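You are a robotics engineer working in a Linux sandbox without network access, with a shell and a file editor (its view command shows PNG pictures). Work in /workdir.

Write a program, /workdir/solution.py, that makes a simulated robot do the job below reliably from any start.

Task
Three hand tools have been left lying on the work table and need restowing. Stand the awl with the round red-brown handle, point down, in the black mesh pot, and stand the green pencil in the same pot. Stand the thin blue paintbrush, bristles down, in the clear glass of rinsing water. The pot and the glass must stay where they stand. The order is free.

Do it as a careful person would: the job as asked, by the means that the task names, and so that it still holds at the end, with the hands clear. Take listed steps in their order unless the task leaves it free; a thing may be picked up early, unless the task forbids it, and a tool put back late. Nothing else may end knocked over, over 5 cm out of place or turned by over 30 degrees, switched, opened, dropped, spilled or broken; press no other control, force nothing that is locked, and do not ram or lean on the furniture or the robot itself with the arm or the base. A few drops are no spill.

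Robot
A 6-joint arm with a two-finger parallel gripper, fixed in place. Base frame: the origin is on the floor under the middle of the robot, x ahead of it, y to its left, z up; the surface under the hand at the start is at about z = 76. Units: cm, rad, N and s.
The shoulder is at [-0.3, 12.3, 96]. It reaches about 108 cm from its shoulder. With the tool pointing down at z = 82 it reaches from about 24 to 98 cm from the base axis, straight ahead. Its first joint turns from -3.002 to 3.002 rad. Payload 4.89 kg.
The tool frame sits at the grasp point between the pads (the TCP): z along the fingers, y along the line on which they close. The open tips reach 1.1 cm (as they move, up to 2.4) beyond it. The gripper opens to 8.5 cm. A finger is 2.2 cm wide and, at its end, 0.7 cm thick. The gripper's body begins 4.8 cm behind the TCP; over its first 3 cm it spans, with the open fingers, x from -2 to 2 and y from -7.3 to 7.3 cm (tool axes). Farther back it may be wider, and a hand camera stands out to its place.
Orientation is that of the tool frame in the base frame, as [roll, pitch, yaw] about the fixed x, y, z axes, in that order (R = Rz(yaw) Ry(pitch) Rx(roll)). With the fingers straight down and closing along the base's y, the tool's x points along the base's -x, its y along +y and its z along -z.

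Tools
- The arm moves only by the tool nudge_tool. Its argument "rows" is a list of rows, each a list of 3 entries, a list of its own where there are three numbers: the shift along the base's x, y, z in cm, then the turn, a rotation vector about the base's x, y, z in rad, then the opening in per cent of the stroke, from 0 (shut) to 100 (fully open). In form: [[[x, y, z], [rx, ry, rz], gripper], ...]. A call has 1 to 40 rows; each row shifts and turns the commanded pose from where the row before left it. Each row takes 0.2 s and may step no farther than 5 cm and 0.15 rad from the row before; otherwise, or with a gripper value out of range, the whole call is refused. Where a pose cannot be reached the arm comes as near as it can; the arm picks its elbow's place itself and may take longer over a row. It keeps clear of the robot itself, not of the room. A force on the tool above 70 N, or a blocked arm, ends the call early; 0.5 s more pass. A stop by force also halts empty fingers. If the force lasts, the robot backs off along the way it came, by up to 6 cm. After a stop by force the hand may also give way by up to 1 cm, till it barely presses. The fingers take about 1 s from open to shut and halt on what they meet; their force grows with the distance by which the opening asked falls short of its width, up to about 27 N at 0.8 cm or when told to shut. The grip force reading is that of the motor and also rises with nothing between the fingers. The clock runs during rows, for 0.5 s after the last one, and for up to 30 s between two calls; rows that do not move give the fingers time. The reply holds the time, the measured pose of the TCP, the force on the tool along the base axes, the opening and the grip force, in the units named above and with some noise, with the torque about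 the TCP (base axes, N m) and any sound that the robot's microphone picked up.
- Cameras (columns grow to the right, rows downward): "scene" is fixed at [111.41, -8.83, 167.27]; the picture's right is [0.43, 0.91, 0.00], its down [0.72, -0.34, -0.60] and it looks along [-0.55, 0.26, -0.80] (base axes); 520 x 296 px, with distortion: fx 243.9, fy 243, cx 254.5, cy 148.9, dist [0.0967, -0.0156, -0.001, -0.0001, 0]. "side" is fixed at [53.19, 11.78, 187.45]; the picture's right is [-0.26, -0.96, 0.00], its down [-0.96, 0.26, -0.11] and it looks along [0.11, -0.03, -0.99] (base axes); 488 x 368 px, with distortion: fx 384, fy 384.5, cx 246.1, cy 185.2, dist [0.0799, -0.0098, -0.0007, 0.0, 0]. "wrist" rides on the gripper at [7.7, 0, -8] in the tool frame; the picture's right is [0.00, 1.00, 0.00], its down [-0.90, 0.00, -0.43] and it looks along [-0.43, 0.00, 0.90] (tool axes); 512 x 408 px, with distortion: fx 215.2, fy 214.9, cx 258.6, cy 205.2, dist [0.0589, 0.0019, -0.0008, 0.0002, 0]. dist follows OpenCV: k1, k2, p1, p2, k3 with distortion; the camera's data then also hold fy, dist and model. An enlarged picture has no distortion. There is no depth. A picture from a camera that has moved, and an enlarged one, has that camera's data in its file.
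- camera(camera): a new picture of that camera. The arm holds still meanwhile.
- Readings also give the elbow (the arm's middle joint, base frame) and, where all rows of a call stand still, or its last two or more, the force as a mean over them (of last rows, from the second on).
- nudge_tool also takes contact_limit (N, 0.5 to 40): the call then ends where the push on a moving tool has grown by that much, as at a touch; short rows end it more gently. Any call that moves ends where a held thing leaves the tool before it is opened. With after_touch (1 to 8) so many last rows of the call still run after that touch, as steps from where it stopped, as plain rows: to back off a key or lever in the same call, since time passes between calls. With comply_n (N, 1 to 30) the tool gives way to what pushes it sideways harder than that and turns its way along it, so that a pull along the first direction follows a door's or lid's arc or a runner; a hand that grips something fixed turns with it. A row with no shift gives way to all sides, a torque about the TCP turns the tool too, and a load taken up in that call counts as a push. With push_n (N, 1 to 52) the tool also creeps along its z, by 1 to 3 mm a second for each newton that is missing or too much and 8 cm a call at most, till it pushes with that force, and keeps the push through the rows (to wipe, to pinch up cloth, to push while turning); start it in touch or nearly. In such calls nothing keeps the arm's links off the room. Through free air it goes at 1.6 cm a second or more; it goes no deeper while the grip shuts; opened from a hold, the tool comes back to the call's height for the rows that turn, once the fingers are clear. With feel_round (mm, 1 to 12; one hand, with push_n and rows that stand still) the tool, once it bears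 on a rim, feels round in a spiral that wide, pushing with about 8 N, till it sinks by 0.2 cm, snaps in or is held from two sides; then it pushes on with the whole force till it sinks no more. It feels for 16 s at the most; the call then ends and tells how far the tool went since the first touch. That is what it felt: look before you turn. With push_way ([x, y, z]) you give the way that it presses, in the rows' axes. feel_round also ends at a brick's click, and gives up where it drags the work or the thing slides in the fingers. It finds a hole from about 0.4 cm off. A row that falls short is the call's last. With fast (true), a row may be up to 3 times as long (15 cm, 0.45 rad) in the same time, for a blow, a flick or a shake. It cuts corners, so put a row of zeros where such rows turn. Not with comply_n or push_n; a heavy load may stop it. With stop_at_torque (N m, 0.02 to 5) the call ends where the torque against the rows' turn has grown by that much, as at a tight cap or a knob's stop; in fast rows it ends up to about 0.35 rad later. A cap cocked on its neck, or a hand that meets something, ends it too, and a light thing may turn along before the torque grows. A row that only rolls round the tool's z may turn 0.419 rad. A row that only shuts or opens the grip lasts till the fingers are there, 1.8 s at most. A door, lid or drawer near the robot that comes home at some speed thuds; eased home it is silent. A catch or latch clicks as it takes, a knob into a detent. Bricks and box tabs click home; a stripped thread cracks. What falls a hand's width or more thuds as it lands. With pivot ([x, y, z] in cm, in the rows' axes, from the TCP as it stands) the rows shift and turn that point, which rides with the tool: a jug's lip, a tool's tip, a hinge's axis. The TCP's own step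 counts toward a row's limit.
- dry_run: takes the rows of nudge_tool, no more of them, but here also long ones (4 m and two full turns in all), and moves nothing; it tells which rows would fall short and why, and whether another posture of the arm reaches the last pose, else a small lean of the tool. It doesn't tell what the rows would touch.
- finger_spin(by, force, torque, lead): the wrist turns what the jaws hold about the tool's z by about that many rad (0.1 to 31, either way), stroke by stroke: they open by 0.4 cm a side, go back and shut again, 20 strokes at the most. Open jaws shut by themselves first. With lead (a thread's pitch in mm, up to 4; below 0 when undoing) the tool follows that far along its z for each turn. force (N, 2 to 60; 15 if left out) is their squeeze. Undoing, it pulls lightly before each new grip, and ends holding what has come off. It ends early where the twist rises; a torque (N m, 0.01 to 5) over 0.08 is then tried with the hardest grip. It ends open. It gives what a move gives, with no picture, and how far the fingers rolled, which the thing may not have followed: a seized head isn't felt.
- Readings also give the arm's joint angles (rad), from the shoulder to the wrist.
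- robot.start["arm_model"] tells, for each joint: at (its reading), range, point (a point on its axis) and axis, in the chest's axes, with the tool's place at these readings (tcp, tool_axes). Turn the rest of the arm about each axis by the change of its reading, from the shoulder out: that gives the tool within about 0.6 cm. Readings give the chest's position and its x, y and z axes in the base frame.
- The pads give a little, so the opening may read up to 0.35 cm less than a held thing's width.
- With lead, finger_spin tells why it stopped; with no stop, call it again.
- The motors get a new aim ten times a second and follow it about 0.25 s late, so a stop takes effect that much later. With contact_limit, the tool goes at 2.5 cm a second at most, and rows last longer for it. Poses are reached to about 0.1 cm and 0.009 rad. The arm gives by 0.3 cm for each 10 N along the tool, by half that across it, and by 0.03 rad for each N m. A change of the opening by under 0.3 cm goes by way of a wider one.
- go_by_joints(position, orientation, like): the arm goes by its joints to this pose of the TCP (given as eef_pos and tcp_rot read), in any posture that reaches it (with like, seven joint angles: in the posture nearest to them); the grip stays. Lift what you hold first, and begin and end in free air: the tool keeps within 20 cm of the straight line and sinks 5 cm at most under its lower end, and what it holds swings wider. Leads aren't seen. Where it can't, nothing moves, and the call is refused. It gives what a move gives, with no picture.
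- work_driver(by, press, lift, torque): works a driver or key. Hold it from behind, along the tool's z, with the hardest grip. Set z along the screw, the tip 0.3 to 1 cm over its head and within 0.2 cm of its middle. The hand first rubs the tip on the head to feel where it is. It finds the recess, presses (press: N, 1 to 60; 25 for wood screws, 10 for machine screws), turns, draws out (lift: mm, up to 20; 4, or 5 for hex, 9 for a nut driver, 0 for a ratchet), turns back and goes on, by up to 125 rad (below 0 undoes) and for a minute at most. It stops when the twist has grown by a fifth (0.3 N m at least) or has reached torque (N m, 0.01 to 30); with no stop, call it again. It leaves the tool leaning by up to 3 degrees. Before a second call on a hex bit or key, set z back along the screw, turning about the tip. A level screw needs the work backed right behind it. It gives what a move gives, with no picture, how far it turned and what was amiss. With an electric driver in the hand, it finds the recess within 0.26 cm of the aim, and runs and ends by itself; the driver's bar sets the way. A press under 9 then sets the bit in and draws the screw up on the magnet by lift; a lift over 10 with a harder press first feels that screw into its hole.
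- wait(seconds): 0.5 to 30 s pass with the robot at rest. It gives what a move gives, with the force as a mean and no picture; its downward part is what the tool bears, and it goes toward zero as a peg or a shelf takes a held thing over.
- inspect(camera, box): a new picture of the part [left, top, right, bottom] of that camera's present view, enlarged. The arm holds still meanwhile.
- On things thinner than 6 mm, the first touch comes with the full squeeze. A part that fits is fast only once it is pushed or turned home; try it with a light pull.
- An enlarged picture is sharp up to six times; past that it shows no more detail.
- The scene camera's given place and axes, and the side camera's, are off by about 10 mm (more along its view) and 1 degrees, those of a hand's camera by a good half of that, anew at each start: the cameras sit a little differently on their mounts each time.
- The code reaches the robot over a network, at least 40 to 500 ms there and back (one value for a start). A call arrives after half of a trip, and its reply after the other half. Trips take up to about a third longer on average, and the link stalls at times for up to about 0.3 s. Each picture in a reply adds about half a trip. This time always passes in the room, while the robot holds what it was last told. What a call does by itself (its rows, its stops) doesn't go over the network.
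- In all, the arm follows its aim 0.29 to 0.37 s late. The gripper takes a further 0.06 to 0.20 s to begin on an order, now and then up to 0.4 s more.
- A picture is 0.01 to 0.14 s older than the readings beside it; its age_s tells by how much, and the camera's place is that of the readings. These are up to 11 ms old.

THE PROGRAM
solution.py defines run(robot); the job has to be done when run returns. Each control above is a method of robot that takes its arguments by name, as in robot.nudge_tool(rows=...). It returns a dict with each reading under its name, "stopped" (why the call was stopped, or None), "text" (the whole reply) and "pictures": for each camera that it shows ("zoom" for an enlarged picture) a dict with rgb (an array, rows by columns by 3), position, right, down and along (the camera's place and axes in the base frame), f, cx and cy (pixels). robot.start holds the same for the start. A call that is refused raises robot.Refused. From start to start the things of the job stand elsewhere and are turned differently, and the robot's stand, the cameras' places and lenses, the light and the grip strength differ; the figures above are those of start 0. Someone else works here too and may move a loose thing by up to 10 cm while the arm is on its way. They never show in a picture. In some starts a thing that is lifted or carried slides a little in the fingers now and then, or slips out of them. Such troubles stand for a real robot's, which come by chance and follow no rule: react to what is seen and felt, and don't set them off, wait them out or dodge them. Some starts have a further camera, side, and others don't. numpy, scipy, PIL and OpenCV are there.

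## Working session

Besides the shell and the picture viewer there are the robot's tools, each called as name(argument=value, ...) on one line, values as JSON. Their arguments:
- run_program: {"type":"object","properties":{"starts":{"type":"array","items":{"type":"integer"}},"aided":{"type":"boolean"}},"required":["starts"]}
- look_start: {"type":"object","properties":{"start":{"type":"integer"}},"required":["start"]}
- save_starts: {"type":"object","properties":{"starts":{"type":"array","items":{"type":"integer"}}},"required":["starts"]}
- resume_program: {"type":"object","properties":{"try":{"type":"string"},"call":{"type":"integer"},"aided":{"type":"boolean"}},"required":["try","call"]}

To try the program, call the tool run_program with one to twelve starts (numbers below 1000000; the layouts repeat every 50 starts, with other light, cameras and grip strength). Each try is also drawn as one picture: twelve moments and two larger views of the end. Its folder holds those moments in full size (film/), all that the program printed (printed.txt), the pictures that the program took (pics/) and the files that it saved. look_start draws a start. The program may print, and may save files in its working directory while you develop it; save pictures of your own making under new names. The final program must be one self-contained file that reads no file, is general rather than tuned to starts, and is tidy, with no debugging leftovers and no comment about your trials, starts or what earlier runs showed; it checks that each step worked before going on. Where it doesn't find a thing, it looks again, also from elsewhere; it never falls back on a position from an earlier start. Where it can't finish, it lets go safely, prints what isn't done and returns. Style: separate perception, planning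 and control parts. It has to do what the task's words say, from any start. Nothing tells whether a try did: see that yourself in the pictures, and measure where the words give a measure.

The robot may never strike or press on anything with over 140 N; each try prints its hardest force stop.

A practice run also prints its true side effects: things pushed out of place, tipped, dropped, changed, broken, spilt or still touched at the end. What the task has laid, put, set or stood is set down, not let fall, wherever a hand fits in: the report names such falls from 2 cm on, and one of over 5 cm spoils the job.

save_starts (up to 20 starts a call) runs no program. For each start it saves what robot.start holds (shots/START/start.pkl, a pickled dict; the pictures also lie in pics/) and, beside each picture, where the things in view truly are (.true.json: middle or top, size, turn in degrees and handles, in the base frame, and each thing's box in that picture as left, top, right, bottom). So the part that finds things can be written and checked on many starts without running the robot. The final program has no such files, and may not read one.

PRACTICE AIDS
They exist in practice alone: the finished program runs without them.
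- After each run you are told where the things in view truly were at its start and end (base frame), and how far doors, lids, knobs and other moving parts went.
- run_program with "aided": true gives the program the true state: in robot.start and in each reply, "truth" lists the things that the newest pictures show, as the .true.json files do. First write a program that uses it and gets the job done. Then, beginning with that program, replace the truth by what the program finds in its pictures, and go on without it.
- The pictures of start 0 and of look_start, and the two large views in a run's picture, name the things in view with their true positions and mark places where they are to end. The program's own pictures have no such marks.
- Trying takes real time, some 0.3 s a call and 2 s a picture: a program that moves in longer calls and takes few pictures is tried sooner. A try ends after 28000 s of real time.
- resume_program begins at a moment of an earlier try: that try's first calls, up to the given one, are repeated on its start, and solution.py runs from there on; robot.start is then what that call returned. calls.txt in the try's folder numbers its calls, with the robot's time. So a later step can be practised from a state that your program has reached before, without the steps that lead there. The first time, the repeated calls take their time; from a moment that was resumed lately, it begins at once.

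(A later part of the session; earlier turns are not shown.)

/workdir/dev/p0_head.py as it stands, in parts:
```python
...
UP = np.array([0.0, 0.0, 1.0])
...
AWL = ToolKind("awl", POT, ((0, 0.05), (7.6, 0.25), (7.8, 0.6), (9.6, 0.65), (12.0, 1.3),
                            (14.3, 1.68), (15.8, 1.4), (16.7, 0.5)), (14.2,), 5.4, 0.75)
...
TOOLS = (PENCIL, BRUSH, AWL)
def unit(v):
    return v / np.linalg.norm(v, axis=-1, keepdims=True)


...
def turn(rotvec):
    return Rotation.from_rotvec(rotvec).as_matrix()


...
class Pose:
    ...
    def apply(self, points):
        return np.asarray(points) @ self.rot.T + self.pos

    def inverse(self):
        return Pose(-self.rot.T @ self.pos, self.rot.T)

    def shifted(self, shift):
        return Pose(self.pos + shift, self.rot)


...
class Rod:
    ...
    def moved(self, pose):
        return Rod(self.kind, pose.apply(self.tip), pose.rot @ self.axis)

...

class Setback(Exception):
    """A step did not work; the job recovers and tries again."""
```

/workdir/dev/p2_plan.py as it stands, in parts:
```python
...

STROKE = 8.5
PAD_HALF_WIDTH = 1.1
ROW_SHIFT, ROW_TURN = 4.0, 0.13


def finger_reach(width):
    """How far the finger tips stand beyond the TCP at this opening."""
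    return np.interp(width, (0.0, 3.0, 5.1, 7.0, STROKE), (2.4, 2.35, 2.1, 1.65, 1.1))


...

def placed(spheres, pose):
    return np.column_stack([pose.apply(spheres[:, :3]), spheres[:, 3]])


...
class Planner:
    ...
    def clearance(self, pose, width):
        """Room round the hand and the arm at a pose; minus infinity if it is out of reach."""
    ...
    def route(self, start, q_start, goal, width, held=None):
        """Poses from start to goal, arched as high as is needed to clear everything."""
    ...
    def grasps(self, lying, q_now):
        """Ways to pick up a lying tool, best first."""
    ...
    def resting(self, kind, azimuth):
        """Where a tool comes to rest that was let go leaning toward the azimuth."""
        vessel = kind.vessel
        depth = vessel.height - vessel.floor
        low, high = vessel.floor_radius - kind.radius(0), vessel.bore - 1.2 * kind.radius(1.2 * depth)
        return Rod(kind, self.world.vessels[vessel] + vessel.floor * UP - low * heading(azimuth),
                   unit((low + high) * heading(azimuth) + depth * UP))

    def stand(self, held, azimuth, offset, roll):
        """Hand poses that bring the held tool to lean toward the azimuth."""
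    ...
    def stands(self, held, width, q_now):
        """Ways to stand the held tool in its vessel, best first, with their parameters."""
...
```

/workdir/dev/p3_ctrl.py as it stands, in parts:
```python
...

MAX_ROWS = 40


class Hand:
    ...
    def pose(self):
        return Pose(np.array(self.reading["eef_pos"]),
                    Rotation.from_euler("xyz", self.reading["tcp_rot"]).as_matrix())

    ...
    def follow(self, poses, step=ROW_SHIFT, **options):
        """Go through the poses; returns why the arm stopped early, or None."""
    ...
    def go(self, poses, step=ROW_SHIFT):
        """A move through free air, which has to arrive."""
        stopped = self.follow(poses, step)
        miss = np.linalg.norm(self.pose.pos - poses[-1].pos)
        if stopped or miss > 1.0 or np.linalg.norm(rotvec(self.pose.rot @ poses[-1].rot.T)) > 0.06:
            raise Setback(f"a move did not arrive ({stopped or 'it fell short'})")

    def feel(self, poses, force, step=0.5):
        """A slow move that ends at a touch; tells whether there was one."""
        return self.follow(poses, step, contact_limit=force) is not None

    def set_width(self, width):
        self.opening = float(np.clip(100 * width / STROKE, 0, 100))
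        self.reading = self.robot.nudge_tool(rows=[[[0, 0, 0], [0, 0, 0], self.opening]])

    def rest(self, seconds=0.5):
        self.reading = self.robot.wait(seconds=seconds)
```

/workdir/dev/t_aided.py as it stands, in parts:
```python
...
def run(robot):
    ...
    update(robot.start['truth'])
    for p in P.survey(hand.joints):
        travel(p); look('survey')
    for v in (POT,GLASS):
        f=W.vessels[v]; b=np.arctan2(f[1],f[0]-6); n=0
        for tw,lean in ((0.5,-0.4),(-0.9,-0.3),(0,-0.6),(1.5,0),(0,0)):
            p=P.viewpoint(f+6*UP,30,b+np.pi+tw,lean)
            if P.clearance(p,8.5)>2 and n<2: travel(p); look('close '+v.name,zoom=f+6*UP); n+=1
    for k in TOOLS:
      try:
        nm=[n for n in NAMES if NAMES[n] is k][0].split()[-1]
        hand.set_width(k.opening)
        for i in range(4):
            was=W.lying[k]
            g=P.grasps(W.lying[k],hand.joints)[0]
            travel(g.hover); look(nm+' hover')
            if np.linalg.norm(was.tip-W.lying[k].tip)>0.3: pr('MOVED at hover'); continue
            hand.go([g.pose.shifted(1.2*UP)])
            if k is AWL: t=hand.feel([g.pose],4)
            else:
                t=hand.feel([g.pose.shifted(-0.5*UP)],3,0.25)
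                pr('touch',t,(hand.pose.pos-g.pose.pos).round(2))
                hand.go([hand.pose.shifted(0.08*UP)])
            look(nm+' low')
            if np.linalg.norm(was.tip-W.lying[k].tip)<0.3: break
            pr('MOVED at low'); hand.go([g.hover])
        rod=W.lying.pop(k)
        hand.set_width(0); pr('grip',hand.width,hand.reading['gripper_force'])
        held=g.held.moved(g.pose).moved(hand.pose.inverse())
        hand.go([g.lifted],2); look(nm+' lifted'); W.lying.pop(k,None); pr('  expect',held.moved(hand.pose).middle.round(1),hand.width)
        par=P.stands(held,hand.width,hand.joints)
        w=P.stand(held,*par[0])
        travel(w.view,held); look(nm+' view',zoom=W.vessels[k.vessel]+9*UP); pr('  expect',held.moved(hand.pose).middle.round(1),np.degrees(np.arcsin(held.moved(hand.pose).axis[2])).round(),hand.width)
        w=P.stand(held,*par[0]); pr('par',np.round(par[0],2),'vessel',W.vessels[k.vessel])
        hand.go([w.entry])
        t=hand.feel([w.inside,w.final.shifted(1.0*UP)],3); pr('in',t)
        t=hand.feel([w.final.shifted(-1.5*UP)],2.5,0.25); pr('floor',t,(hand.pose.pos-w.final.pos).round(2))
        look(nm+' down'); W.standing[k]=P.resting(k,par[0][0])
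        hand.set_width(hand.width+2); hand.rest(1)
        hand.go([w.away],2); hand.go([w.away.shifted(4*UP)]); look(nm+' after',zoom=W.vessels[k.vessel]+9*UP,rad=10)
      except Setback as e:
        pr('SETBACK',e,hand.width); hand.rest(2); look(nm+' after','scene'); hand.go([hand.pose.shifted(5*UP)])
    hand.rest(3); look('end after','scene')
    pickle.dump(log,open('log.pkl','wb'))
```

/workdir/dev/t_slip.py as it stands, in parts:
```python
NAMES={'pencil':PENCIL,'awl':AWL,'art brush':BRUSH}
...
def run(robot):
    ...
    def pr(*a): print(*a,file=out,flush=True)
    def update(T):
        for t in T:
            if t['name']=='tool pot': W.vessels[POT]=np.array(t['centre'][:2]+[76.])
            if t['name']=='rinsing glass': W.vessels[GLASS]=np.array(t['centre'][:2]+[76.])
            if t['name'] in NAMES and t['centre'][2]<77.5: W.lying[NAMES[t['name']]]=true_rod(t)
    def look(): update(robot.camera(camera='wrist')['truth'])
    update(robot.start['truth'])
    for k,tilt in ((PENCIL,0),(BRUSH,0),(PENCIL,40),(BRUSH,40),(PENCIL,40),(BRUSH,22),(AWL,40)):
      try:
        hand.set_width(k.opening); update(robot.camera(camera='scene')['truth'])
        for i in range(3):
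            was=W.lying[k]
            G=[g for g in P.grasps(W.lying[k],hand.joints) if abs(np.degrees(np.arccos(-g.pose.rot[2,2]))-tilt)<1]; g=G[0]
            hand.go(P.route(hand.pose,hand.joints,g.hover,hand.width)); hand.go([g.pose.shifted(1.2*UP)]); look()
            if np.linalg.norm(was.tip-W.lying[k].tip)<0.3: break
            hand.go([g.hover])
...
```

run_program(starts=[7,5], aided=true)

```text
start 7: the program ran to its end; ended at 223 s after 124 calls; force stops 0; side effects: none; picture: runs/008_start7/film.png
truly, at the start (base frame, cm): awl middle [83.8, 31.6, 77.1], turned -60.0 degrees; tool pot middle [32.5, 37.2, 80.9], turned 118.0 degrees; art brush middle [70.9, 0.5, 76.5], turned -20.0 degrees; rinsing glass middle [93.1, -15.8, 80.6], turned -135.0 degrees; pencil middle [47.9, 8.9, 76.4], turned -98.0 degrees
truly, at the end (base frame, cm): awl middle [83.4, 31.9, 77.1], turned -59.0 degrees; tool pot middle [32.5, 37.2, 80.9], turned 118.0 degrees; art brush middle [73.6, -3.0, 76.4], turned -35.0 degrees; rinsing glass middle [93.1, -15.8, 80.6], turned -135.0 degrees; pencil middle [50.8, 12.4, 76.4], turned -99.0 degrees; steel pick middle [86.2, 33.4, 76.4], turned -73.0 degrees; yellow thread tail middle [78.8, 25.5, 76.2]; yellow thread middle [75.7, 25.8, 76.3]; practice board middle [93.6, 39.4, 76.3], turned -120.0 degrees; red thread middle [79.1, 22.5, 76.3]; craft mat middle [93.5, 29.7, 76.1], turned -45.0 degrees; curved needle middle [79.9, 20.8, 76.3], turned 51.0 degrees; red thread tail middle [79.9, 20.3, 76.3]; curved needle middle [74.0, 17.6, 76.3], turned 129.0 degrees; thread roll middle [65.7, 61.9, 78.3], turned -33.0 degrees; thread roll middle [75.4, 71.2, 78.3], turned -53.0 degrees

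start 5: the program ran to its end; ended at 250 s after 121 calls; force stops 0; side effects: none; picture: runs/008_start5/film.png
truly, at the start (base frame, cm): awl middle [87.3, 21.0, 77.1], turned -60.0 degrees; tool pot middle [61.5, 3.7, 80.9], turned -51.0 degrees; art brush middle [55.6, -6.8, 76.5], turned -20.0 degrees; rinsing glass middle [84.2, -13.5, 80.6], turned -46.0 degrees; pencil middle [63.7, 12.8, 76.4], turned 132.0 degrees
truly, at the end (base frame, cm): awl middle [87.2, 21.3, 77.1], turned -60.0 degrees; tool pot middle [62.2, 4.6, 80.9], turned -47.0 degrees; art brush middle [55.7, -6.6, 76.5], turned -11.0 degrees; rinsing glass middle [84.2, -13.5, 80.6], turned -46.0 degrees; pencil middle [63.8, 13.5, 76.4], turned 133.0 degrees; steel pick middle [89.8, 22.8, 76.4], turned -73.0 degrees; yellow thread tail middle [82.3, 14.9, 76.2]; yellow thread middle [79.2, 15.2, 76.3]; practice board middle [97.1, 28.8, 76.3], turned -120.0 degrees; red thread middle [82.6, 11.9, 76.3]; craft mat middle [97.1, 19.1, 76.1], turned -45.0 degrees; curved needle middle [83.4, 10.2, 76.3], turned 51.0 degrees; red thread tail middle [83.4, 9.7, 76.3]; curved needle middle [77.6, 7.0, 76.3], turned 129.0 degrees; thread roll middle [69.2, 51.3, 78.3], turned -33.0 degrees; thread roll middle [79.0, 60.6, 78.3], turned -53.0 degrees
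```

```bash
cd /workdir; cat > dev/cmp.py <<'E'
import sys,re
for f in sys.argv[1:]:
    print(f); last=None
    for l in open(f):
        m=re.match(r'\s+(\S+) (\S+) (\S+) (\[.*?\]) (\[.*?\]) (.*)',l)
        if not m: print(l.rstrip()[:150]); last=None; continue
        v=[float(x) for x in m.group(4)[1:-1].split()]
        if last is None or max(abs(a-b) for a,b in zip(v,last))>0.15 or m.group(6)!='None': print(l.rstrip()[:110]); last=v
E
python3 dev/cmp.py runs/008_start7/out.txt runs/008_start5/out.txt
```

```text
runs/008_start7/out.txt
== pencil 0 0.76 13.6
   13.6 0.76 37.6 [ 4.3 -0.   2.1] [76.0, 76.8] None
   31.1 0.01 27.8 [ 0.7 -2.7  9.1] [76.0, 76.8] stopped in row 8: the held thing left the tool; the commanded 
== paintbrush 0 0.78 50.3
   50.3 0.78 38.3 [0.6 0.1 1.9] [75.8, 77.2] None
   60.5 0.01 30.1 [ 2.2  1.8 10.8] [75.9, 77.1] None
== pencil 40 0.75 76.8
   76.8 0.75 37.8 [ 2.6 -0.   5. ] [76.0, 76.8] None
== paintbrush 40 0.8 112.5
   112.5 0.8 38.8 [-0.3  0.   2.5] [75.9, 77.1] None
== pencil 40 0.77 148.4
   148.4 0.77 37.6 [2.5 0.  5. ] [76.0, 76.8] None
   165.7 0.51 1.2 [-1.5  0.3 10. ] [76.5, 77.7] None
   166.8 0.0 30.6 [-1.5  0.2 10. ] [75.8, 76.9] stopped in row 3: the held thing left the tool; the commanded 
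== paintbrush 22 0.75 183.0
   183.0 0.75 37.6 [0.1 0.1 2.4] [75.9, 77.1] None
   184.4 0.8 0.0 [-0.2  0.1  2.9] [75.4, 82.5] None
   185.6 0.0 30.7 [-1.7  0.6  5.8] [75.7, 77.2] stopped in row 3: the held thing left the tool; the commanded 
== awl 40 3.36 201.2
   201.2 3.36 37.6 [ 3.7 -0.2  6. ] [74.6, 79.6] None
   206.7 3.36 37.8 [ 3.4 -0.1  5.8] [83.0, 88.5] None
runs/008_start5/out.txt
== pencil 0 0.76 14.0
   14.0 0.76 36.6 [ 4.4 -0.   2.1] [76.0, 76.8] None
   21.7 0.0 18.0 [ 4.1 -0.7 11.1] [75.9, 76.9] None
== paintbrush 0 0.77 50.3
   50.3 0.77 36.6 [1.6 0.  2. ] [76.0, 77.0] None
== pencil 40 0.7 90.2
   90.2 0.7 36.4 [2.6 0.  5. ] [75.9, 76.9] None
== paintbrush 40 0.78 131.9
   131.9 0.78 36.3 [-0.2 -0.   2.6] [76.0, 77.0] None
   133.4 0.0 29.5 [-2.3  0.1  4.7] [76.0, 77.0] None
== pencil 40 0.76 155.8
   155.8 0.76 36.8 [ 2.6 -0.1  5. ] [76.0, 76.8] None
   163.2 0.16 1.9 [-3.4 -0.1 11.8] [75.9, 77.0] None
== paintbrush 22 0.76 184.4
   184.4 0.76 37.0 [0.2 0.  2.4] [76.0, 77.0] None
== awl 40 3.4 227.7
   227.7 3.4 36.4 [ 3.7 -0.1  5.9] [74.6, 79.6] None
   245.0 3.4 36.9 [3.3 0.  5.8] [81.1, 86.6] None
```

```bash
cd /workdir; python3 - <<'E'
s=open('dev/t_slip.py').read()
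a=s.index("    for k,tilt in")
s=s[:a]+'''    for k in TOOLS:
     for attempt in range(4):
      try:
        hand.set_width(k.opening); update(robot.camera(camera='scene')['truth'])
        for i in range(3):
            was=W.lying[k]
            g=P.grasps(W.lying[k],hand.joints)[0]
            hand.go(P.route(hand.pose,hand.joints,g.hover,hand.width)); hand.go([g.pose.shifted(1.2*UP)]); look()
            if np.linalg.norm(was.tip-W.lying[k].tip)<0.3: break
            hand.go([g.hover])
        if k is AWL: hand.feel([g.pose],4)
        else: hand.feel([g.pose.shifted(-0.5*UP)],3,0.25); hand.go([hand.pose.shifted(0.08*UP)])
        hand.set_width(0); pr('==',k.name,hand.width,hand.reading['time'])
        held=g.held.moved(g.pose).moved(hand.pose.inverse())
        def rep():
            t=[t for t in hand.reading['truth'] if NAMES.get(t['name']) is k][0]
            pr('  ',hand.reading['time'],hand.width,hand.reading['gripper_force'],hand.pose.inverse().apply(t['centre']).round(1),t['foot_top_z'],hand.reading['stopped'])
        rep(); hand.go([g.lifted])
        for par in P.stands(held,hand.width,hand.joints):
            w=P.stand(held,*par); rod=held.moved(w.inside)
            ax=np.cross(rod.axis,UP); T=turn(unit(ax)*np.arcsin(np.linalg.norm(ax))*(0 if k is AWL else 1))
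            ins=Pose(rod.tip+T@(w.inside.pos-rod.tip),T@w.inside.rot)
            if P.clearance(ins.shifted(5*UP),3)>1: break
        hand.go(P.route(hand.pose,hand.joints,ins.shifted(5*UP),hand.width,held)); hand.go([ins]); pr('over'); rep()
        for i in range(50):
            st=hand.follow([ins.shifted((i%2)*UP)],0.25); rep()
            if hand.width<0.2: break
        else:
            pr('kept'); hand.follow([w.final]); hand.set_width(hand.width+2)
        hand.rest(2); hand.go([hand.pose.shifted(8*UP)]); W.standing[k]=P.resting(k,par[0]); W.lying.pop(k); break
      except (Setback,IndexError) as e: pr('SETBACK',e); hand.rest(2); hand.go([hand.pose.shifted(4*UP)]); look()
'''
open('dev/t_slip2.py','w').write(s)
E
cat dev/p0_head.py dev/p2_plan.py dev/p3_ctrl.py dev/t_slip2.py > solution.py; python3 -c "import solution"
```

```text
(no output)
```

run_program(starts=[7,5,57], aided=true)

```text
start 7: the program ran to its end; ended at 319 s after 181 calls; force stops 0; side effects: none; picture: runs/009_start7/film.png
truly, at the start (base frame, cm): awl middle [83.8, 31.6, 77.1], turned -60.0 degrees; tool pot middle [32.5, 37.2, 80.9], turned 118.0 degrees; art brush middle [70.9, 0.5, 76.5], turned -20.0 degrees; rinsing glass middle [93.1, -15.8, 80.6], turned -135.0 degrees; pencil middle [47.9, 8.9, 76.4], turned -98.0 degrees
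truly, at the end (base frame, cm): awl middle [32.2, 38.6, 83.4], turned -101.0 degrees; tool pot middle [32.8, 37.5, 80.9], turned 118.0 degrees; art brush middle [96.6, -14.6, 86.1], turned -161.0 degrees; rinsing glass middle [93.1, -15.8, 80.6], turned -135.0 degrees; pencil middle [33.5, 39.1, 83.6], turned -145.0 degrees; blank board middle [42.0, 59.1, 76.1], turned 47.0 degrees; blank board middle [35.3, 66.5, 76.1], turned 42.0 degrees; red thread end middle [64.7, 56.0, 76.3]; thread roll middle [65.7, 61.9, 78.3], turned -33.0 degrees
truly, parts that move: ink pad lid turns from 0 (shut) to 179 (open) degrees: 179 at the start, 179 to 179 on the way, 179 at the end

start 5: the program ran to its end; ended at 348 s after 195 calls; force stops 0; side effects: none; picture: runs/009_start5/film.png
truly, at the start (base frame, cm): awl middle [87.3, 21.0, 77.1], turned -60.0 degrees; tool pot middle [61.5, 3.7, 80.9], turned -51.0 degrees; art brush middle [55.6, -6.8, 76.5], turned -20.0 degrees; rinsing glass middle [84.2, -13.5, 80.6], turned -46.0 degrees; pencil middle [63.7, 12.8, 76.4], turned 132.0 degrees
truly, at the end (base frame, cm): awl middle [53.0, 6.0, 83.4], turned -92.0 degrees; tool pot middle [52.2, 5.1, 80.9], turned -50.0 degrees; art brush middle [87.4, -11.5, 86.1], turned -149.0 degrees; rinsing glass middle [84.2, -13.5, 80.6], turned -46.0 degrees; pencil middle [51.6, 6.7, 83.6], turned 99.0 degrees; curved needle middle [77.6, 7.0, 76.3], turned 129.0 degrees; yellow thread middle [79.2, 15.2, 76.3]; red thread middle [82.6, 11.9, 76.3]; yellow thread tail middle [82.3, 14.9, 76.2]; red thread tail middle [83.4, 9.7, 76.3]

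start 57: the program ran to its end; ended at 362 s after 194 calls; force stops 0; side effects: none; picture: runs/009_start57/film.png
truly, at the start (base frame, cm): awl middle [83.8, 31.6, 77.1], turned -60.0 degrees; tool pot middle [32.5, 37.2, 80.9], turned 118.0 degrees; art brush middle [70.9, 0.5, 76.5], turned -20.0 degrees; rinsing glass middle [93.1, -15.8, 80.6], turned -135.0 degrees; pencil middle [47.9, 8.9, 76.4], turned -98.0 degrees
truly, at the end (base frame, cm): awl middle [33.5, 38.0, 83.4], turned -107.0 degrees; tool pot middle [32.5, 37.3, 80.9], turned 119.0 degrees; art brush middle [96.6, -14.6, 86.1], turned -165.0 degrees; rinsing glass middle [93.1, -15.8, 80.6], turned -135.0 degrees; pencil middle [32.1, 38.8, 83.5], turned -92.0 degrees; blank board middle [42.0, 59.1, 76.1], turned 47.0 degrees; blank board middle [35.3, 66.5, 76.1], turned 42.0 degrees; red thread end middle [64.7, 56.0, 76.3]; thread roll middle [65.7, 61.9, 78.3], turned -33.0 degrees
truly, parts that move: ink pad lid turns from 0 (shut) to 179 (open) degrees: 179 at the start, 179 to 179 on the way, 179 at the end
```

```bash
cd /workdir; python3 dev/cmp.py runs/009_start7/out.txt runs/009_start5/out.txt runs/009_start57/out.txt | cut -c1-95; python3 - <<'E'
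import pickle
L=pickle.load(open('runs/007_start3/log.pkl','rb')); last=None
for tag,r,st in L:
    for t in r['truth']:
        if t['name']=='tool pot' and t['centre']!=last: print(tag,t['centre']); last=t['centre']
E
```

```text
runs/009_start7/out.txt
== pencil 0.75 13.6
   13.6 0.75 38.2 [2.4 0.1 4.9] [76.0, 76.8] None
over
   22.0 0.65 36.8 [ 2.3 -0.   5. ] [84.3, 101.5] None
   44.8 0.0 10.6 [10.1 -1.4 11.8] [76.3, 90.9] None
SETBACK a move did not arrive (stopped in row 1: the held thing left the tool; the commanded po
== pencil 0.01 66.4
   66.4 0.01 30.6 [-13.5  17.7 -17.6] [76.2, 90.7] None
over
   74.9 0.01 30.2 [ 9.4 -1.6 11.8] [76.2, 90.7] None
   75.9 0.01 30.5 [ 9.3 -1.4 11.8] [76.2, 90.7] None
== paintbrush 0.77 104.1
   104.1 0.77 37.6 [-0.3  0.   2.5] [76.0, 77.0] None
over
   114.5 0.77 37.5 [-0.2 -0.   2.6] [83.7, 106.2] None
   148.9 0.77 38.2 [-0.   0.1  2.8] [84.4, 106.9] None
kept
== awl 3.35 218.4
   218.4 3.35 37.8 [3.9 0.  5.7] [74.7, 79.6] None
over
   228.8 3.29 37.9 [ 3.1 -0.   5.5] [84.3, 101.2] None
kept
runs/009_start5/out.txt
== pencil 0.76 16.6
   16.6 0.76 36.7 [ 2.5 -0.1  5. ] [76.0, 76.8] None
over
   27.0 0.66 36.6 [2.4 0.  5.2] [84.2, 101.4] None
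kept
== paintbrush 0.82 130.5
   130.5 0.82 36.6 [-0.2  0.   2.1] [76.0, 77.0] None
over
   143.3 0.81 36.8 [-0.1 -0.   2.1] [83.8, 106.3] None
kept
== awl 3.38 246.8
   246.8 3.38 36.5 [ 3.8 -0.1  6. ] [74.6, 79.7] None
over
   257.3 3.38 36.9 [ 3.4 -0.1  5.8] [83.9, 100.8] None
kept
runs/009_start57/out.txt
== pencil 0.78 15.0
   15.0 0.78 32.0 [ 2.4 -0.   4.9] [76.0, 76.8] None
over
   23.6 0.78 31.3 [ 2.4 -0.   5. ] [84.3, 101.5] None
kept
== paintbrush 0.76 135.2
   135.2 0.76 32.1 [-0.2  0.   2.6] [76.0, 77.0] None
over
   146.1 0.76 32.2 [-0.1  0.1  2.5] [83.6, 106.1] None
   156.7 0.76 31.8 [-0.1 -0.1  2.6] [84.8, 107.3] None
   167.9 0.76 32.1 [-0.1  0.1  2.6] [84.8, 107.3] None
   194.2 0.76 31.5 [-0.2 -0.1  2.6] [83.8, 106.3] None
   214.1 0.76 31.8 [-0.1  0.1  2.6] [84.7, 107.2] None
   217.4 0.76 31.9 [-0.2 -0.1  2.6] [84.7, 107.2] None
   221.1 0.76 32.1 [-0.2  0.1  2.6] [84.6, 107.2] None
kept
== awl 3.37 254.7
   254.7 3.37 31.7 [ 3.8 -0.   5.9] [74.6, 79.6] None
over
   265.4 3.37 32.1 [ 3.9 -0.1  6. ] [83.7, 100.4] None
kept
survey [68.9, 4.7, 80.9]
pencil hover [65.1, -2.0, 80.9]
pencil down [64.9, -2.4, 80.9]
awl after [64.8, -2.4, 80.9]
```

```bash
cd /workdir; python3 - <<'E'
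import pickle,numpy as np
for s in (2,3,4,6,8,9,10,11,15,19):
    L=pickle.load(open(f'runs/007_start{s}/log.pkl','rb')); last={}; o=[]
    for tag,r,st in L:
        for t in r['truth']:
            if t['name'] in('tool pot','rinsing glass'):
                n=t['name']
                if n in last and t['centre']!=last[n]: o.append(f"{tag}:{n[:4]} {np.linalg.norm(np.subtract(t['centre'],last[n])):.2f}")
                last[n]=t['centre']
    print(s,o)
E
grep -A12 "pencil view" runs/007_start3/out.txt | head -8;  grep -A8 "awl view" runs/007_start10/out.txt | head -9
```

```text
2 ['pencil down:tool 0.36']
3 ['pencil hover:tool 7.70', 'pencil down:tool 0.45', 'awl after:tool 0.10']
4 ['pencil down:tool 0.22', 'awl after:tool 0.10']
6 ['pencil down:tool 0.32']
8 ['pencil down:tool 0.45']
9 ['pencil down:tool 0.32', 'awl after:tool 0.10']
10 ['pencil down:tool 0.22', 'awl after:tool 0.30']
11 ['pencil down:tool 0.20', 'awl after:tool 0.28']
15 ['pencil down:tool 0.14', 'awl after:tool 0.14']
19 ['pencil down:tool 0.20']
    pencil view pencil [65.3, -1.9, 97.8] -121.0 61
  expect [65.3 -2.  97.8] 61.0 0.74
par [1.05 0.   0.  ] vessel [65.1 -2.  76. ]
in False
floor True [-0.01  0.01 -0.03]
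    pencil down pencil [65.9, -0.6, 84.1] -122.0 58
    pencil after pencil [65.7, -1.1, 83.4] -123.0 54
touch True [-0.06 -0.07 -0.06]
    awl view awl [37.6, 33.7, 98.0] -30.0 69
  expect [37.6 33.7 98. ] 69.0 3.35
par [2.62 1.6  0.  ] vessel [37.5 35.7 76. ]
in False
floor True [ 0.01  0.13 -0.12]
    awl down awl [36.1, 34.8, 84.2] -31.0 69
    awl after awl [36.1, 36.0, 83.4] -42.0 63
    end after awl [36.1, 36.0, 83.4] -42.0 63
    end after tool pot [37.2, 35.7, 80.9] -54.0 0
```

```bash
cd /workdir; python3 - <<'E'
# move hand geometry to the head part
p='dev/p2_plan.py'; s=open(p).read()
a=s.index("STROKE = 8.5"); b=s.index("def placed(")
geo=s[a:b]; s=s[:a]+s[b:]
open(p,'w').write(s)
geo=geo.replace("ROW_SHIFT, ROW_TURN = 4.0, 0.13\n","")
p='dev/p0_head.py'; s=open(p).read()
s=s.replace("class Setback(",geo+"class Setback(")
open(p,'w').write(s)
p='dev/p3_ctrl.py'; s=open(p).read()
s=s.replace("MAX_ROWS = 40\n","MAX_ROWS, ROW_SHIFT, ROW_TURN = 40, 4.0, 0.13\n")
open(p,'w').write(s)
E
cat > dev/p1a_view.py <<'E'
# ======================================================================================
# Perception: pictures and the hand camera's mount
# ======================================================================================

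@dataclass
class Patch:
    """A level rectangle of the room, as a raster with x along its columns and y along its rows."""
    low: np.ndarray
    high: np.ndarray
    step: float

    @staticmethod
    def about(point, reach, step):
        return Patch(point[:2] - reach, point[:2] + reach, step)

    def points(self, height):
        x, y = np.meshgrid(*(np.arange(a, b, self.step, dtype=np.float32) for a, b in zip(self.low, self.high)))
        return np.dstack([x, y, np.full_like(x, height)])

    def place(self, cells, height):
        xy = self.low + self.step * np.asarray(cells, float)
        return np.concatenate([xy, np.full(xy.shape[:-1] + (1,), height)], axis=-1)


class View:
    """One picture of the hand camera. The mount is its true place relative to the reported one."""

    def __init__(self, picture, hand, width, mount):
        self.rgb = np.asarray(picture["rgb"], np.float32)
        axes = np.column_stack([picture["right"], picture["down"], picture["along"]])
        self.reported = Pose(np.asarray(picture["position"], float), Rotation.from_matrix(axes).as_matrix())
        self.focal = np.array([picture["f"], picture.get("fy", picture["f"])])
        self.centre = np.array([picture["cx"], picture["cy"]])
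        self.distortion = np.asarray(picture.get("dist", np.zeros(5)), float)
        self.hand, self.width = hand, width
        self.set_mount(mount)

    def set_mount(self, mount):
        self.camera = self.camera_with(mount)
        self.free = self._free_of_hand()

    def camera_with(self, mount):
        return Pose(self.reported.apply(mount[:3]), self.reported.rot @ turn(mount[3:]))

    def _free_of_hand(self):
        """1 where the picture shows the room, 0 where the fingers may be in the way."""
        free = np.ones(self.rgb.shape[:2], np.uint8)
        inner, end = self.width / 2 - 0.1, finger_reach(self.width) + 0.2
        for side in (-1, 1):
            pad = [(x, y, z) for x in (-1.3, 1.3) for y in (inner, inner + 1.7) for z in (end, end - 4.2)]
            link = [(x, y, z) for x in (-2.2, 2.2) for y, z in
                    ((inner, end - 3.6), (inner + 3.6, end - 3.4), (7.5, -5.5), (min(inner, 1.0), -5.5))]
            palm = [(x, y, z) for x in (-3.0, 3.0) for y in (0, 7.5) for z in (-4.7, -6.0)]
            for part in (pad, link, palm):
                corners = self.project(self.hand.apply(np.array(part) * (1, side, 1)), limit=False)
                cv2.fillConvexPoly(free, cv2.convexHull(corners.astype(np.int32)), 0)
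        return free.astype(np.float32)

    def project(self, points, limit=True):
        """Pixels of the points; those far outside the view are sent off the picture."""
        local = (points - self.camera.pos) @ self.camera.rot
        depth = np.maximum(local[..., 2], 0.5)
        x, y = local[..., 0] / depth, local[..., 1] / depth
        square = np.minimum(x * x + y * y, 3.0)
        k1, k2, p1, p2, k3 = self.distortion
        radial = 1 + square * (k1 + square * (k2 + square * k3))
        pixels = np.stack([x * radial + 2 * p1 * x * y + p2 * (square + 2 * x * x),
                           y * radial + 2 * p2 * x * y + p1 * (square + 2 * y * y)], axis=-1)
        pixels = pixels * self.focal + self.centre
        if limit:
            pixels[(square >= 3.0) | (local[..., 2] < 0.5)] = -100
        return pixels.astype(np.float32)

    @staticmethod
    def read(image, pixels):
        """The image at these pixels (an array of rows by columns by 2), 0 outside it."""
        return cv2.remap(image, pixels, None, cv2.INTER_LINEAR)

    def level_picture(self, patch, height, image):
        """The image as it would lie on the patch at this height, and where that is valid."""
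        points = patch.points(height)
        pixels = self.project(points)
        rays = points - self.camera.pos
        steep = -rays[..., 2] > 0.45 * np.linalg.norm(rays, axis=-1)
        return self.read(image, pixels), (self.read(self.free, pixels) > 0.99) & steep

    def shade(self):
        """Brightness on a scale on which contrast does not depend on the light."""
        return np.log(self.rgb.mean(axis=2) + 12)


def blur(image, sigma):
    return cv2.GaussianBlur(image, (0, 0), sigma)


def match_patterns(views, patch, height, reach):
    """Spots of the level surface seen in two views: (view, view, place by one, place by the other)."""
    half, search = 12, int(reach / patch.step) + 1
    flat = []
    for view in views:
        image, valid = view.level_picture(patch, height, view.rgb.mean(axis=2))
        valid = cv2.erode(valid.astype(np.uint8), np.ones((2 * half + 7,) * 2, np.uint8),
                          borderValue=0, borderType=cv2.BORDER_CONSTANT)
        detail = blur(image, 0.9) - blur(image, 5)
        corners = cv2.goodFeaturesToTrack(np.clip(detail, -25, 25), 260, 0.02, 12, mask=valid, blockSize=9)
        flat.append((detail, valid, [] if corners is None else corners[:, 0].astype(int)))
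    matches = []
    for a, b in combinations(range(len(views)), 2):
        for x, y in flat[a][2]:
            span = half + search
            window = flat[b][0][max(y - span, 0):y + span + 1, max(x - span, 0):x + span + 1]
            if not flat[b][1][y, x] or window.shape != (2 * span + 1,) * 2:
                continue
            fit = cv2.matchTemplate(window, flat[a][0][y - half:y + half + 1, x - half:x + half + 1],
                                    cv2.TM_CCOEFF_NORMED)
            _, best, _, (u, v) = cv2.minMaxLoc(fit)
            if best < 0.7 or not (0 < u < 2 * search and 0 < v < 2 * search):
                continue
            shift = np.array([u, v]) - search + [parabola_peak(fit[v, u - 1:u + 2]), parabola_peak(fit[v - 1:v + 2, u])]
            fit[max(v - 3, 0):v + 4, max(u - 3, 0):u + 4] = 0
            if fit.max() < best - 0.08:
                matches.append((a, b, patch.place((x, y), height), patch.place(shift + (x, y), height)))
    return matches


def parabola_peak(three):
    return 0.5 * (three[0] - three[2]) / min(three[0] - 2 * three[1] + three[2], -1e-9)


def calibrate(views, patch, table):
    """Find the camera's mount and the height of the work surface that make the views agree.

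    Returns them with the spots that agree, which are thereby known to lie on the table.
    """
    state, agreed = np.r_[np.zeros(6), table], np.zeros((0, 3))
    prior, spread = state.copy(), np.array([1, 1, 1, 0.02, 0.02, 0.02, 1.5])
    for reach, scale in ((3.6, 0.5), (1.2, 0.15), (0.7, 0.08)):
        matches = match_patterns(views, patch, state[6], reach)
        if len(matches) < 15:
            break
        index = np.array([match[:2] for match in matches])
        rays = np.array([[(place - views[i].camera.pos) @ views[i].camera.rot
                          for i, place in zip(match[:2], match[2:])] for match in matches])

        def places(guess):
            cameras = [view.camera_with(guess[:6]) for view in views]
            origin = np.array([camera.pos for camera in cameras])[index]
            way = np.einsum("mkij,mkj->mki", np.array([camera.rot for camera in cameras])[index], rays)
            return origin + way * ((guess[6] - origin[..., 2]) / way[..., 2])[..., None]

        def misfit(guess):
            return np.r_[np.diff(places(guess)[..., :2], axis=1).ravel(), 0.3 * scale * (guess - prior) / spread]

        state = least_squares(misfit, state, loss="cauchy", f_scale=scale, x_scale=spread).x
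        seen = places(state)
        agreed = seen[np.linalg.norm(seen[:, 0] - seen[:, 1], axis=1) < 0.15, 0]
        for view in views:
            view.set_mount(state[:6])
    return state[:6], state[6], agreed


E
cat > dev/lib.py <<'E'
import sys,pickle,numpy as np,cv2,time,types,glob
def load(parts):
    m=types.ModuleType('S'); sys.modules['S']=m
    exec(compile(''.join(open(f'/workdir/dev/{p}').read() for p in parts),'S','exec'),m.__dict__); return m
def views(S,run,mount=np.zeros(6)):
    out=[]
    for tag,r,st in pickle.load(open(f'/workdir/runs/{run}/log.pkl','rb')):
        p=r['pictures'].get('wrist') or r['pictures'].get('zoom')
        if p is None: continue
        pose=S.Pose(np.array(st['eef_pos']),S.Rotation.from_euler('xyz',st['tcp_rot']).as_matrix())
        v=S.View(p,pose,st['width'],mount); v.tag=tag; v.truth={t['name']:t for t in r.get('truth',[])}; out.append(v)
    return out
RUNS=['006_start0']+[f'007_start{s}' for s in (2,3,4,5,6,7,8,9,10,11,15,19)]
E
cat > dev/caltest.py <<'E'
from lib import *
S=load(['p0_head.py','p1a_view.py']); M={}
for run in RUNS:
    V=[v for v in views(S,run) if v.tag=='survey']; t=time.time()
    patch=S.Patch(np.array([20.,-50]),np.array([120.,70]),0.18)
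    m,z,ag=S.calibrate(V,patch,76.0); M[run]=(m,z)
    m2,z2,ag2=S.calibrate([v for v in views(S,run) if v.tag=='survey' or (v.tag.startswith('close') and 'zoom' not in v.tag)],patch,76.0)
    print(run,m[:3].round(2),np.degrees(m[3:]).round(2),round(z,2),len(ag),ag.mean(0).round(),'|',(m2-m)[:3].round(2),np.degrees(m2-m)[3:].round(2),round(z2,2),round(time.time()-t,1))
pickle.dump(M,open('mounts.pkl','wb'))
E
cd dev; python3 caltest.py
```

```text
006_start0 [ 0.43  0.45 -0.01] [-0.31 -0.86  0.2 ] 76.29 627 [77. 32. 76.] | [-0.02 -0.01  0.03] [-0.02  0.02 -0.03] 76.26 14.6
007_start2 [-0.49  0.3   0.61] [-0.07  0.32  0.31] 76.24 1845 [77. 25. 76.] | [-0.02  0.   -0.03] [-0.02  0.02 -0.01] 76.28 18.8
007_start3 [-0.19  0.3   1.61] [ 0.22  0.06 -0.14] 76.24 2071 [79. 26. 76.] | [-0.02 -0.   -0.04] [-0.02  0.01 -0.  ] 76.28 18.3
007_start4 [-0.39 -0.13  0.98] [-0.04 -0.52  0.24] 76.26 1240 [81. 25. 76.] | [ 0.01 -0.01  0.01] [-0.01 -0.01  0.01] 76.24 15.5
007_start5 [-0.13  0.22  0.54] [0.25 0.03 0.14] 76.3 1868 [77. 24. 76.] | [-0.01 -0.   -0.01] [-0.    0.02  0.  ] 76.31 19.3
007_start6 [-0.27 -0.14  0.29] [-0.01 -0.02  0.09] 76.25 2049 [78. 24. 76.] | [-0.   -0.02 -0.03] [-0.03 -0.   -0.01] 76.28 18.9
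007_start7 [ 0.4   0.67 -0.27] [ 0.28 -0.44  0.21] 76.23 1071 [76. 27. 76.] | [-0.01  0.02 -0.06] [ 0.01 -0.01 -0.01] 76.27 14.9
007_start8 [-0.06  0.31  0.34] [ 0.54  0.11 -0.39] 76.23 1263 [80. 25. 76.] | [-0.04  0.01 -0.03] [-0.    0.04  0.02] 76.3 16.8
007_start9 [-0.07  0.09 -0.45] [-0.36 -0.08 -0.79] 76.32 1260 [79. 25. 76.] | [-0.02  0.01  0.02] [0.01 0.02 0.  ] 76.32 16.8
007_start10 [0.16 0.2  0.49] [-0.27 -0.39 -0.18] 76.36 1104 [81. 23. 76.] | [ 0.   -0.01  0.05] [-0.   -0.   -0.01] 76.3 15.0
007_start11 [ 0.08  0.08 -0.1 ] [ 0.31 -0.42  0.26] 76.22 974 [81. 29. 76.] | [-0.01 -0.01 -0.05] [-0.03  0.01 -0.02] 76.27 15.3
007_start15 [-0.02 -0.13 -0.63] [ 0.03 -0.02 -0.19] 76.3 1532 [78. 26. 76.] | [-0.01 -0.    0.04] [0.01 0.01 0.  ] 76.26 17.4
007_start19 [ 0.01 -0.66 -0.74] [ 0.36 -0.5  -0.75] 76.34 1365 [78. 25. 76.] | [ 0.01  0.01 -0.01] [ 0.01 -0.    0.  ] 76.35 17.8
```

```bash
cd /workdir; cat > dev/p1b_vessel.py <<'E'
# ======================================================================================
# Perception: the pot and the glass
# ======================================================================================

RIM_RADIUS, RIM_HALF_WIDTH = 3.83, 0.22


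def ring_fit(view, patch, height):
    """For each middle on the patch: how well edges follow a rim there, and the share of it in view."""
    image, valid = view.level_picture(patch, height, view.shade())
    image = blur(image, 0.7)
    slope = cv2.Sobel(image, cv2.CV_32F, 1, 0) + 1j * cv2.Sobel(image, cv2.CV_32F, 0, 1)
    valid = cv2.erode(valid.astype(np.float32), np.ones((5, 5), np.uint8))
    edges = valid * slope ** 2 / (np.abs(slope) ** 2 + 0.15 ** 2)
    span = np.arange(-int(4.4 / patch.step), int(4.4 / patch.step) + 1) * patch.step
    offset = span[None, :] + 1j * span[:, None]
    band = np.clip(1.5 - np.abs(np.abs(offset) - RIM_RADIUS) / (RIM_HALF_WIDTH + patch.step / 2), 0, 1)
    band /= band.sum()
    ring = band * np.exp(2j * np.angle(offset))

    def correlate(image, kernel):
        return cv2.filter2D(image.astype(np.float32), -1, kernel, borderType=cv2.BORDER_CONSTANT)

    return correlate(edges.real, ring.real) + correlate(edges.imag, ring.imag), correlate(valid, band)


def find_rims(views, patch, height, doubt, count=1):
    """The likeliest rims at this height, as (score, middle). Doubt counts against thin evidence."""
    fits, shares = zip(*(ring_fit(view, patch, height) for view in views))
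    score = np.sum(fits, axis=0) / (np.sum(shares, axis=0) + doubt)
    rims = []
    for _ in range(count):
        _, best, _, (x, y) = cv2.minMaxLoc(score[1:-1, 1:-1])
        near = score[y:y + 3, x:x + 3]
        cell = np.array([x + 1, y + 1]) + np.clip([parabola_peak(near[1]), parabola_peak(near[:, 1])], -0.5, 0.5)
        rims.append((best, patch.place(cell, height)))
        cv2.circle(score, (x + 1, y + 1), int(5 / patch.step), 0, -1)
    return rims


def mesh_texture(view, foot):
    """Fine contrast on the wall of the vessel at this place: high for mesh, low for glass."""
    angle, height = np.meshgrid(np.linspace(0, 2 * np.pi, 480), np.linspace(3.0, 8.4, 60))
    wall = foot + np.dstack([3.7 * np.cos(angle), 3.7 * np.sin(angle), height])
    pixels = view.project(wall)
    shade = view.shade()
    fine = blur(np.abs(shade - blur(shade, 3.0)), 3.0)
    valid = view.read(view.free, pixels) > 0.99
    return float(np.percentile(view.read(fine, pixels)[valid], 30)) if valid.any() else 0.0


E
cat > dev/vestest.py <<'E'
from lib import *
S=load(['p0_head.py','p1a_view.py','p1b_vessel.py']); M=pickle.load(open('mounts.pkl','rb'))
for run in RUNS:
    A=views(S,run,M[run][0]); V=[v for v in A if v.tag=='survey']; t=time.time(); table=M[run][1]-0.27
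    T={}
    for v in V: T.update(v.truth)
    patch=S.Patch(np.array([15.,-55]),np.array([120.,70]),0.18)
    R=S.find_rims(V,patch,table+9.4,1.0,5); o=[]
    for sc,p in R:
        d={n[:4]:np.linalg.norm(p[:2]-T[n]['centre'][:2]) for n in('tool pot','rinsing glass')}; n=min(d,key=d.get)
        o.append(f"{sc:.2f} "+(f"{n} {d[n]:.2f}" if d[n]<2 else str(p[:2].round())))
    print(run[4:],' | '.join(o),round(time.time()-t,1))
    o=[]
    for k,n,h in((S.POT,'tool pot',9.62),(S.GLASS,'rinsing glass',9.15)):
        o.append(n[:4])
        for v in A:
            if v.tag.startswith('close '+k.name) and 'zoom' in v.tag or (v.tag.endswith(('view','down','after')) and (('brush' in v.tag)==(k is S.GLASS)) and n in v.truth):
                c=np.array(v.truth[n]['centre'][:2]+[table]); R=S.find_rims([v],S.Patch.about(c,15,0.1),table+h,0.15,2)
                o.append(f"{R[0][0]:.2f}/{R[1][0]:.2f}:{np.linalg.norm(R[0][1][:2]-c[:2]):.1f}"+(f" T{S.mesh_texture(v,c):.3f}" if 'zoom' in v.tag else ''))
    print('      ',' '.join(o))
E
cd dev; python3 vestest.py
```

```text
start0 0.49 tool 0.10 | 0.38 rins 0.21 | 0.29 [65. 70.] | 0.24 [25. 13.] | 0.23 [114. -22.] 2.3
       tool 0.63/0.33:0.2 T0.292 0.59/0.25:0.1 T0.214 0.56/0.32:0.2 0.46/0.31:0.1 0.57/0.28:0.1 0.53/0.30:0.2 0.45/0.34:0.2 0.47/0.30:0.1 rins 0.59/0.32:0.1 T0.021 0.61/0.26:0.0 T0.017 0.56/0.22:0.1 0.57/0.28:0.1 0.58/0.22:0.0
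start2 0.51 tool 0.11 | 0.39 rins 0.09 | 0.23 [62. 68.] | 0.20 [54. 53.] | 0.20 [49. 58.] 2.1
       tool 0.67/0.25:0.1 T0.244 0.59/0.26:0.0 T0.189 0.54/0.29:0.0 0.52/0.31:0.1 0.56/0.29:0.1 0.52/0.33:0.1 0.42/0.41:0.1 0.50/0.29:0.1 rins 0.60/0.36:0.0 T0.022 0.58/0.26:0.1 T0.020 0.43/0.28:0.1 0.61/0.31:0.0 0.49/0.27:0.0
start3 0.59 tool 0.16 | 0.40 rins 0.07 | 0.24 [ 49. -20.] | 0.23 [60. 69.] | 0.19 [79. 54.] 1.9
       tool 0.65/0.35:0.1 T0.227 0.60/0.33:0.2 T0.160 0.57/0.29:0.0 0.49/0.34:0.1 0.60/0.29:0.1 0.54/0.30:0.1 0.41/0.35:0.1 0.53/0.29:0.1 rins 0.60/0.39:0.1 T0.014 0.58/0.38:0.1 T0.024 0.41/0.39:0.1 0.57/0.32:0.1 0.48/0.34:0.1
start4 0.47 tool 0.05 | 0.37 rins 0.31 | 0.21 [67. 68.] | 0.20 [27. 20.] | 0.20 [47. 57.] 1.9
       tool 0.67/0.26:0.1 T0.147 0.61/0.26:0.1 T0.122 0.61/0.32:0.1 0.60/0.32:0.1 0.61/0.28:0.2 0.53/0.30:0.0 0.52/0.37:0.0 0.49/0.29:0.1 rins 0.65/0.28:0.1 T0.008 0.67/0.27:0.0 T0.009 0.53/0.23:0.0 0.56/0.31:0.0 0.53/0.28:0.0
start5 0.59 tool 0.11 | 0.43 rins 0.16 | 0.23 [60. 69.] | 0.20 [ 48. -20.] | 0.19 [65. 65.] 2.0
       tool 0.61/0.34:0.0 T0.207 0.55/0.39:0.2 T0.154 0.58/0.40:0.1 0.47/0.25:0.2 0.62/0.42:0.1 0.55/0.40:0.1 0.41/0.33:0.2 0.54/0.38:0.1 rins 0.63/0.33:0.1 T0.026 0.61/0.30:0.1 T0.020
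start6 0.55 tool 0.08 | 0.39 rins 0.20 | 0.23 [60. 69.] | 0.21 [64. 65.] | 0.18 [113. -38.] 1.9
       tool 0.64/0.35:0.1 T0.328 0.59/0.27:0.1 T0.249 0.52/0.26:0.0 0.53/0.29:0.1 0.57/0.23:0.1 0.59/0.35:0.1 0.42/0.30:0.2 0.47/0.36:0.1 rins 0.65/0.28:0.1 T0.013 0.65/0.23:0.2 T0.018 0.55/0.26:0.1 0.56/0.29:0.1 0.55/0.24:0.1
start7 0.43 tool 0.04 | 0.41 rins 0.16 | 0.20 [ 49. -19.] | 0.19 [64. 70.] | 0.19 [54. 59.] 1.9
       tool 0.62/0.25:0.1 T0.244 0.58/0.25:0.1 T0.213 0.57/0.32:0.1 0.53/0.40:0.1 0.52/0.30:0.1 rins 0.64/0.28:0.1 T0.017 0.66/0.29:0.1 T0.017
start8 0.41 tool 0.08 | 0.41 rins 0.07 | 0.21 [67. 68.] | 0.20 [27. 20.] | 0.19 [60. 53.] 2.0
       tool 0.65/0.22:0.1 T0.182 0.59/0.26:0.1 T0.171 0.49/0.32:0.1 0.52/0.33:0.1 0.54/0.29:0.1 0.52/0.27:0.1 0.43/0.34:0.1 0.51/0.31:0.1 rins 0.59/0.35:0.1 T0.011 0.61/0.26:0.1 T0.015 0.50/0.27:0.0 0.48/0.32:0.1 0.50/0.28:0.0
start9 0.54 tool 0.10 | 0.44 rins 0.12 | 0.24 [67. 68.] | 0.22 [26. 20.] | 0.17 [60. 53.] 1.9
       tool 0.61/0.29:0.1 T0.313 0.55/0.36:0.2 T0.218 0.51/0.29:0.2 0.45/0.30:0.3 0.54/0.30:0.2 0.56/0.25:0.1 0.40/0.37:0.2 0.48/0.26:0.1 rins 0.54/0.30:0.1 T0.013 0.48/0.24:0.2 T0.024 0.49/0.29:0.1 0.58/0.23:0.0 0.51/0.29:0.1
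start10 0.46 rins 0.20 | 0.44 tool 0.07 | 0.23 [67. 68.] | 0.20 [27. 20.] | 0.18 [ 49. -19.] 1.9
       tool 0.61/0.29:0.1 T0.267 0.59/0.26:0.0 T0.199 0.59/0.28:0.1 0.57/0.30:0.2 0.59/0.31:0.1 0.53/0.31:0.2 0.47/0.34:0.2 0.47/0.29:0.1 rins 0.65/0.27:0.1 T0.024 0.66/0.25:0.1 T0.022 0.54/0.21:0.1 0.59/0.31:0.1 0.53/0.20:0.1
start11 0.60 tool 0.18 | 0.30 rins 0.35 | 0.21 [27. 20.] | 0.18 [54. 55.] | 0.18 [49. 60.] 2.0
       tool 0.65/0.29:0.1 T0.169 0.61/0.32:0.1 T0.119 0.54/0.26:0.1 0.46/0.32:0.2 0.56/0.27:0.2 0.56/0.40:0.1 0.46/0.41:0.1 0.53/0.31:0.1 rins 0.66/0.32:0.1 T0.008 0.63/0.26:0.1 T0.008 0.53/0.32:0.0 0.52/0.33:0.1 0.46/0.36:0.0
start15 0.56 tool 0.09 | 0.40 rins 0.22 | 0.20 [109. -20.] | 0.19 [26. 20.] | 0.19 [54. 59.] 1.9
       tool 0.60/0.36:0.1 T0.252 0.57/0.36:0.1 T0.200 0.48/0.25:0.1 0.47/0.31:0.2 0.51/0.30:0.2 0.53/0.35:0.1 0.39/0.35:0.1 0.46/0.29:0.2 rins 0.61/0.32:0.1 T0.013 0.61/0.25:0.1 T0.024 0.50/0.23:0.1 0.59/0.28:0.1 0.52/0.26:0.1
start19 0.57 tool 0.22 | 0.38 rins 0.12 | 0.26 [65. 70.] | 0.21 [71. 64.] | 0.21 [ 48. -18.] 2.2
       tool 0.64/0.29:0.1 T0.138 0.61/0.29:0.1 T0.095 0.52/0.25:0.1 0.54/0.25:0.1 0.56/0.25:0.2 0.59/0.32:0.1 0.51/0.41:0.2 0.50/0.30:0.1 rins 0.60/0.26:0.1 T0.008 0.58/0.27:0.2 T0.007 0.42/0.24:0.1 0.48/0.39:0.0 0.44/0.25:0.1
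```

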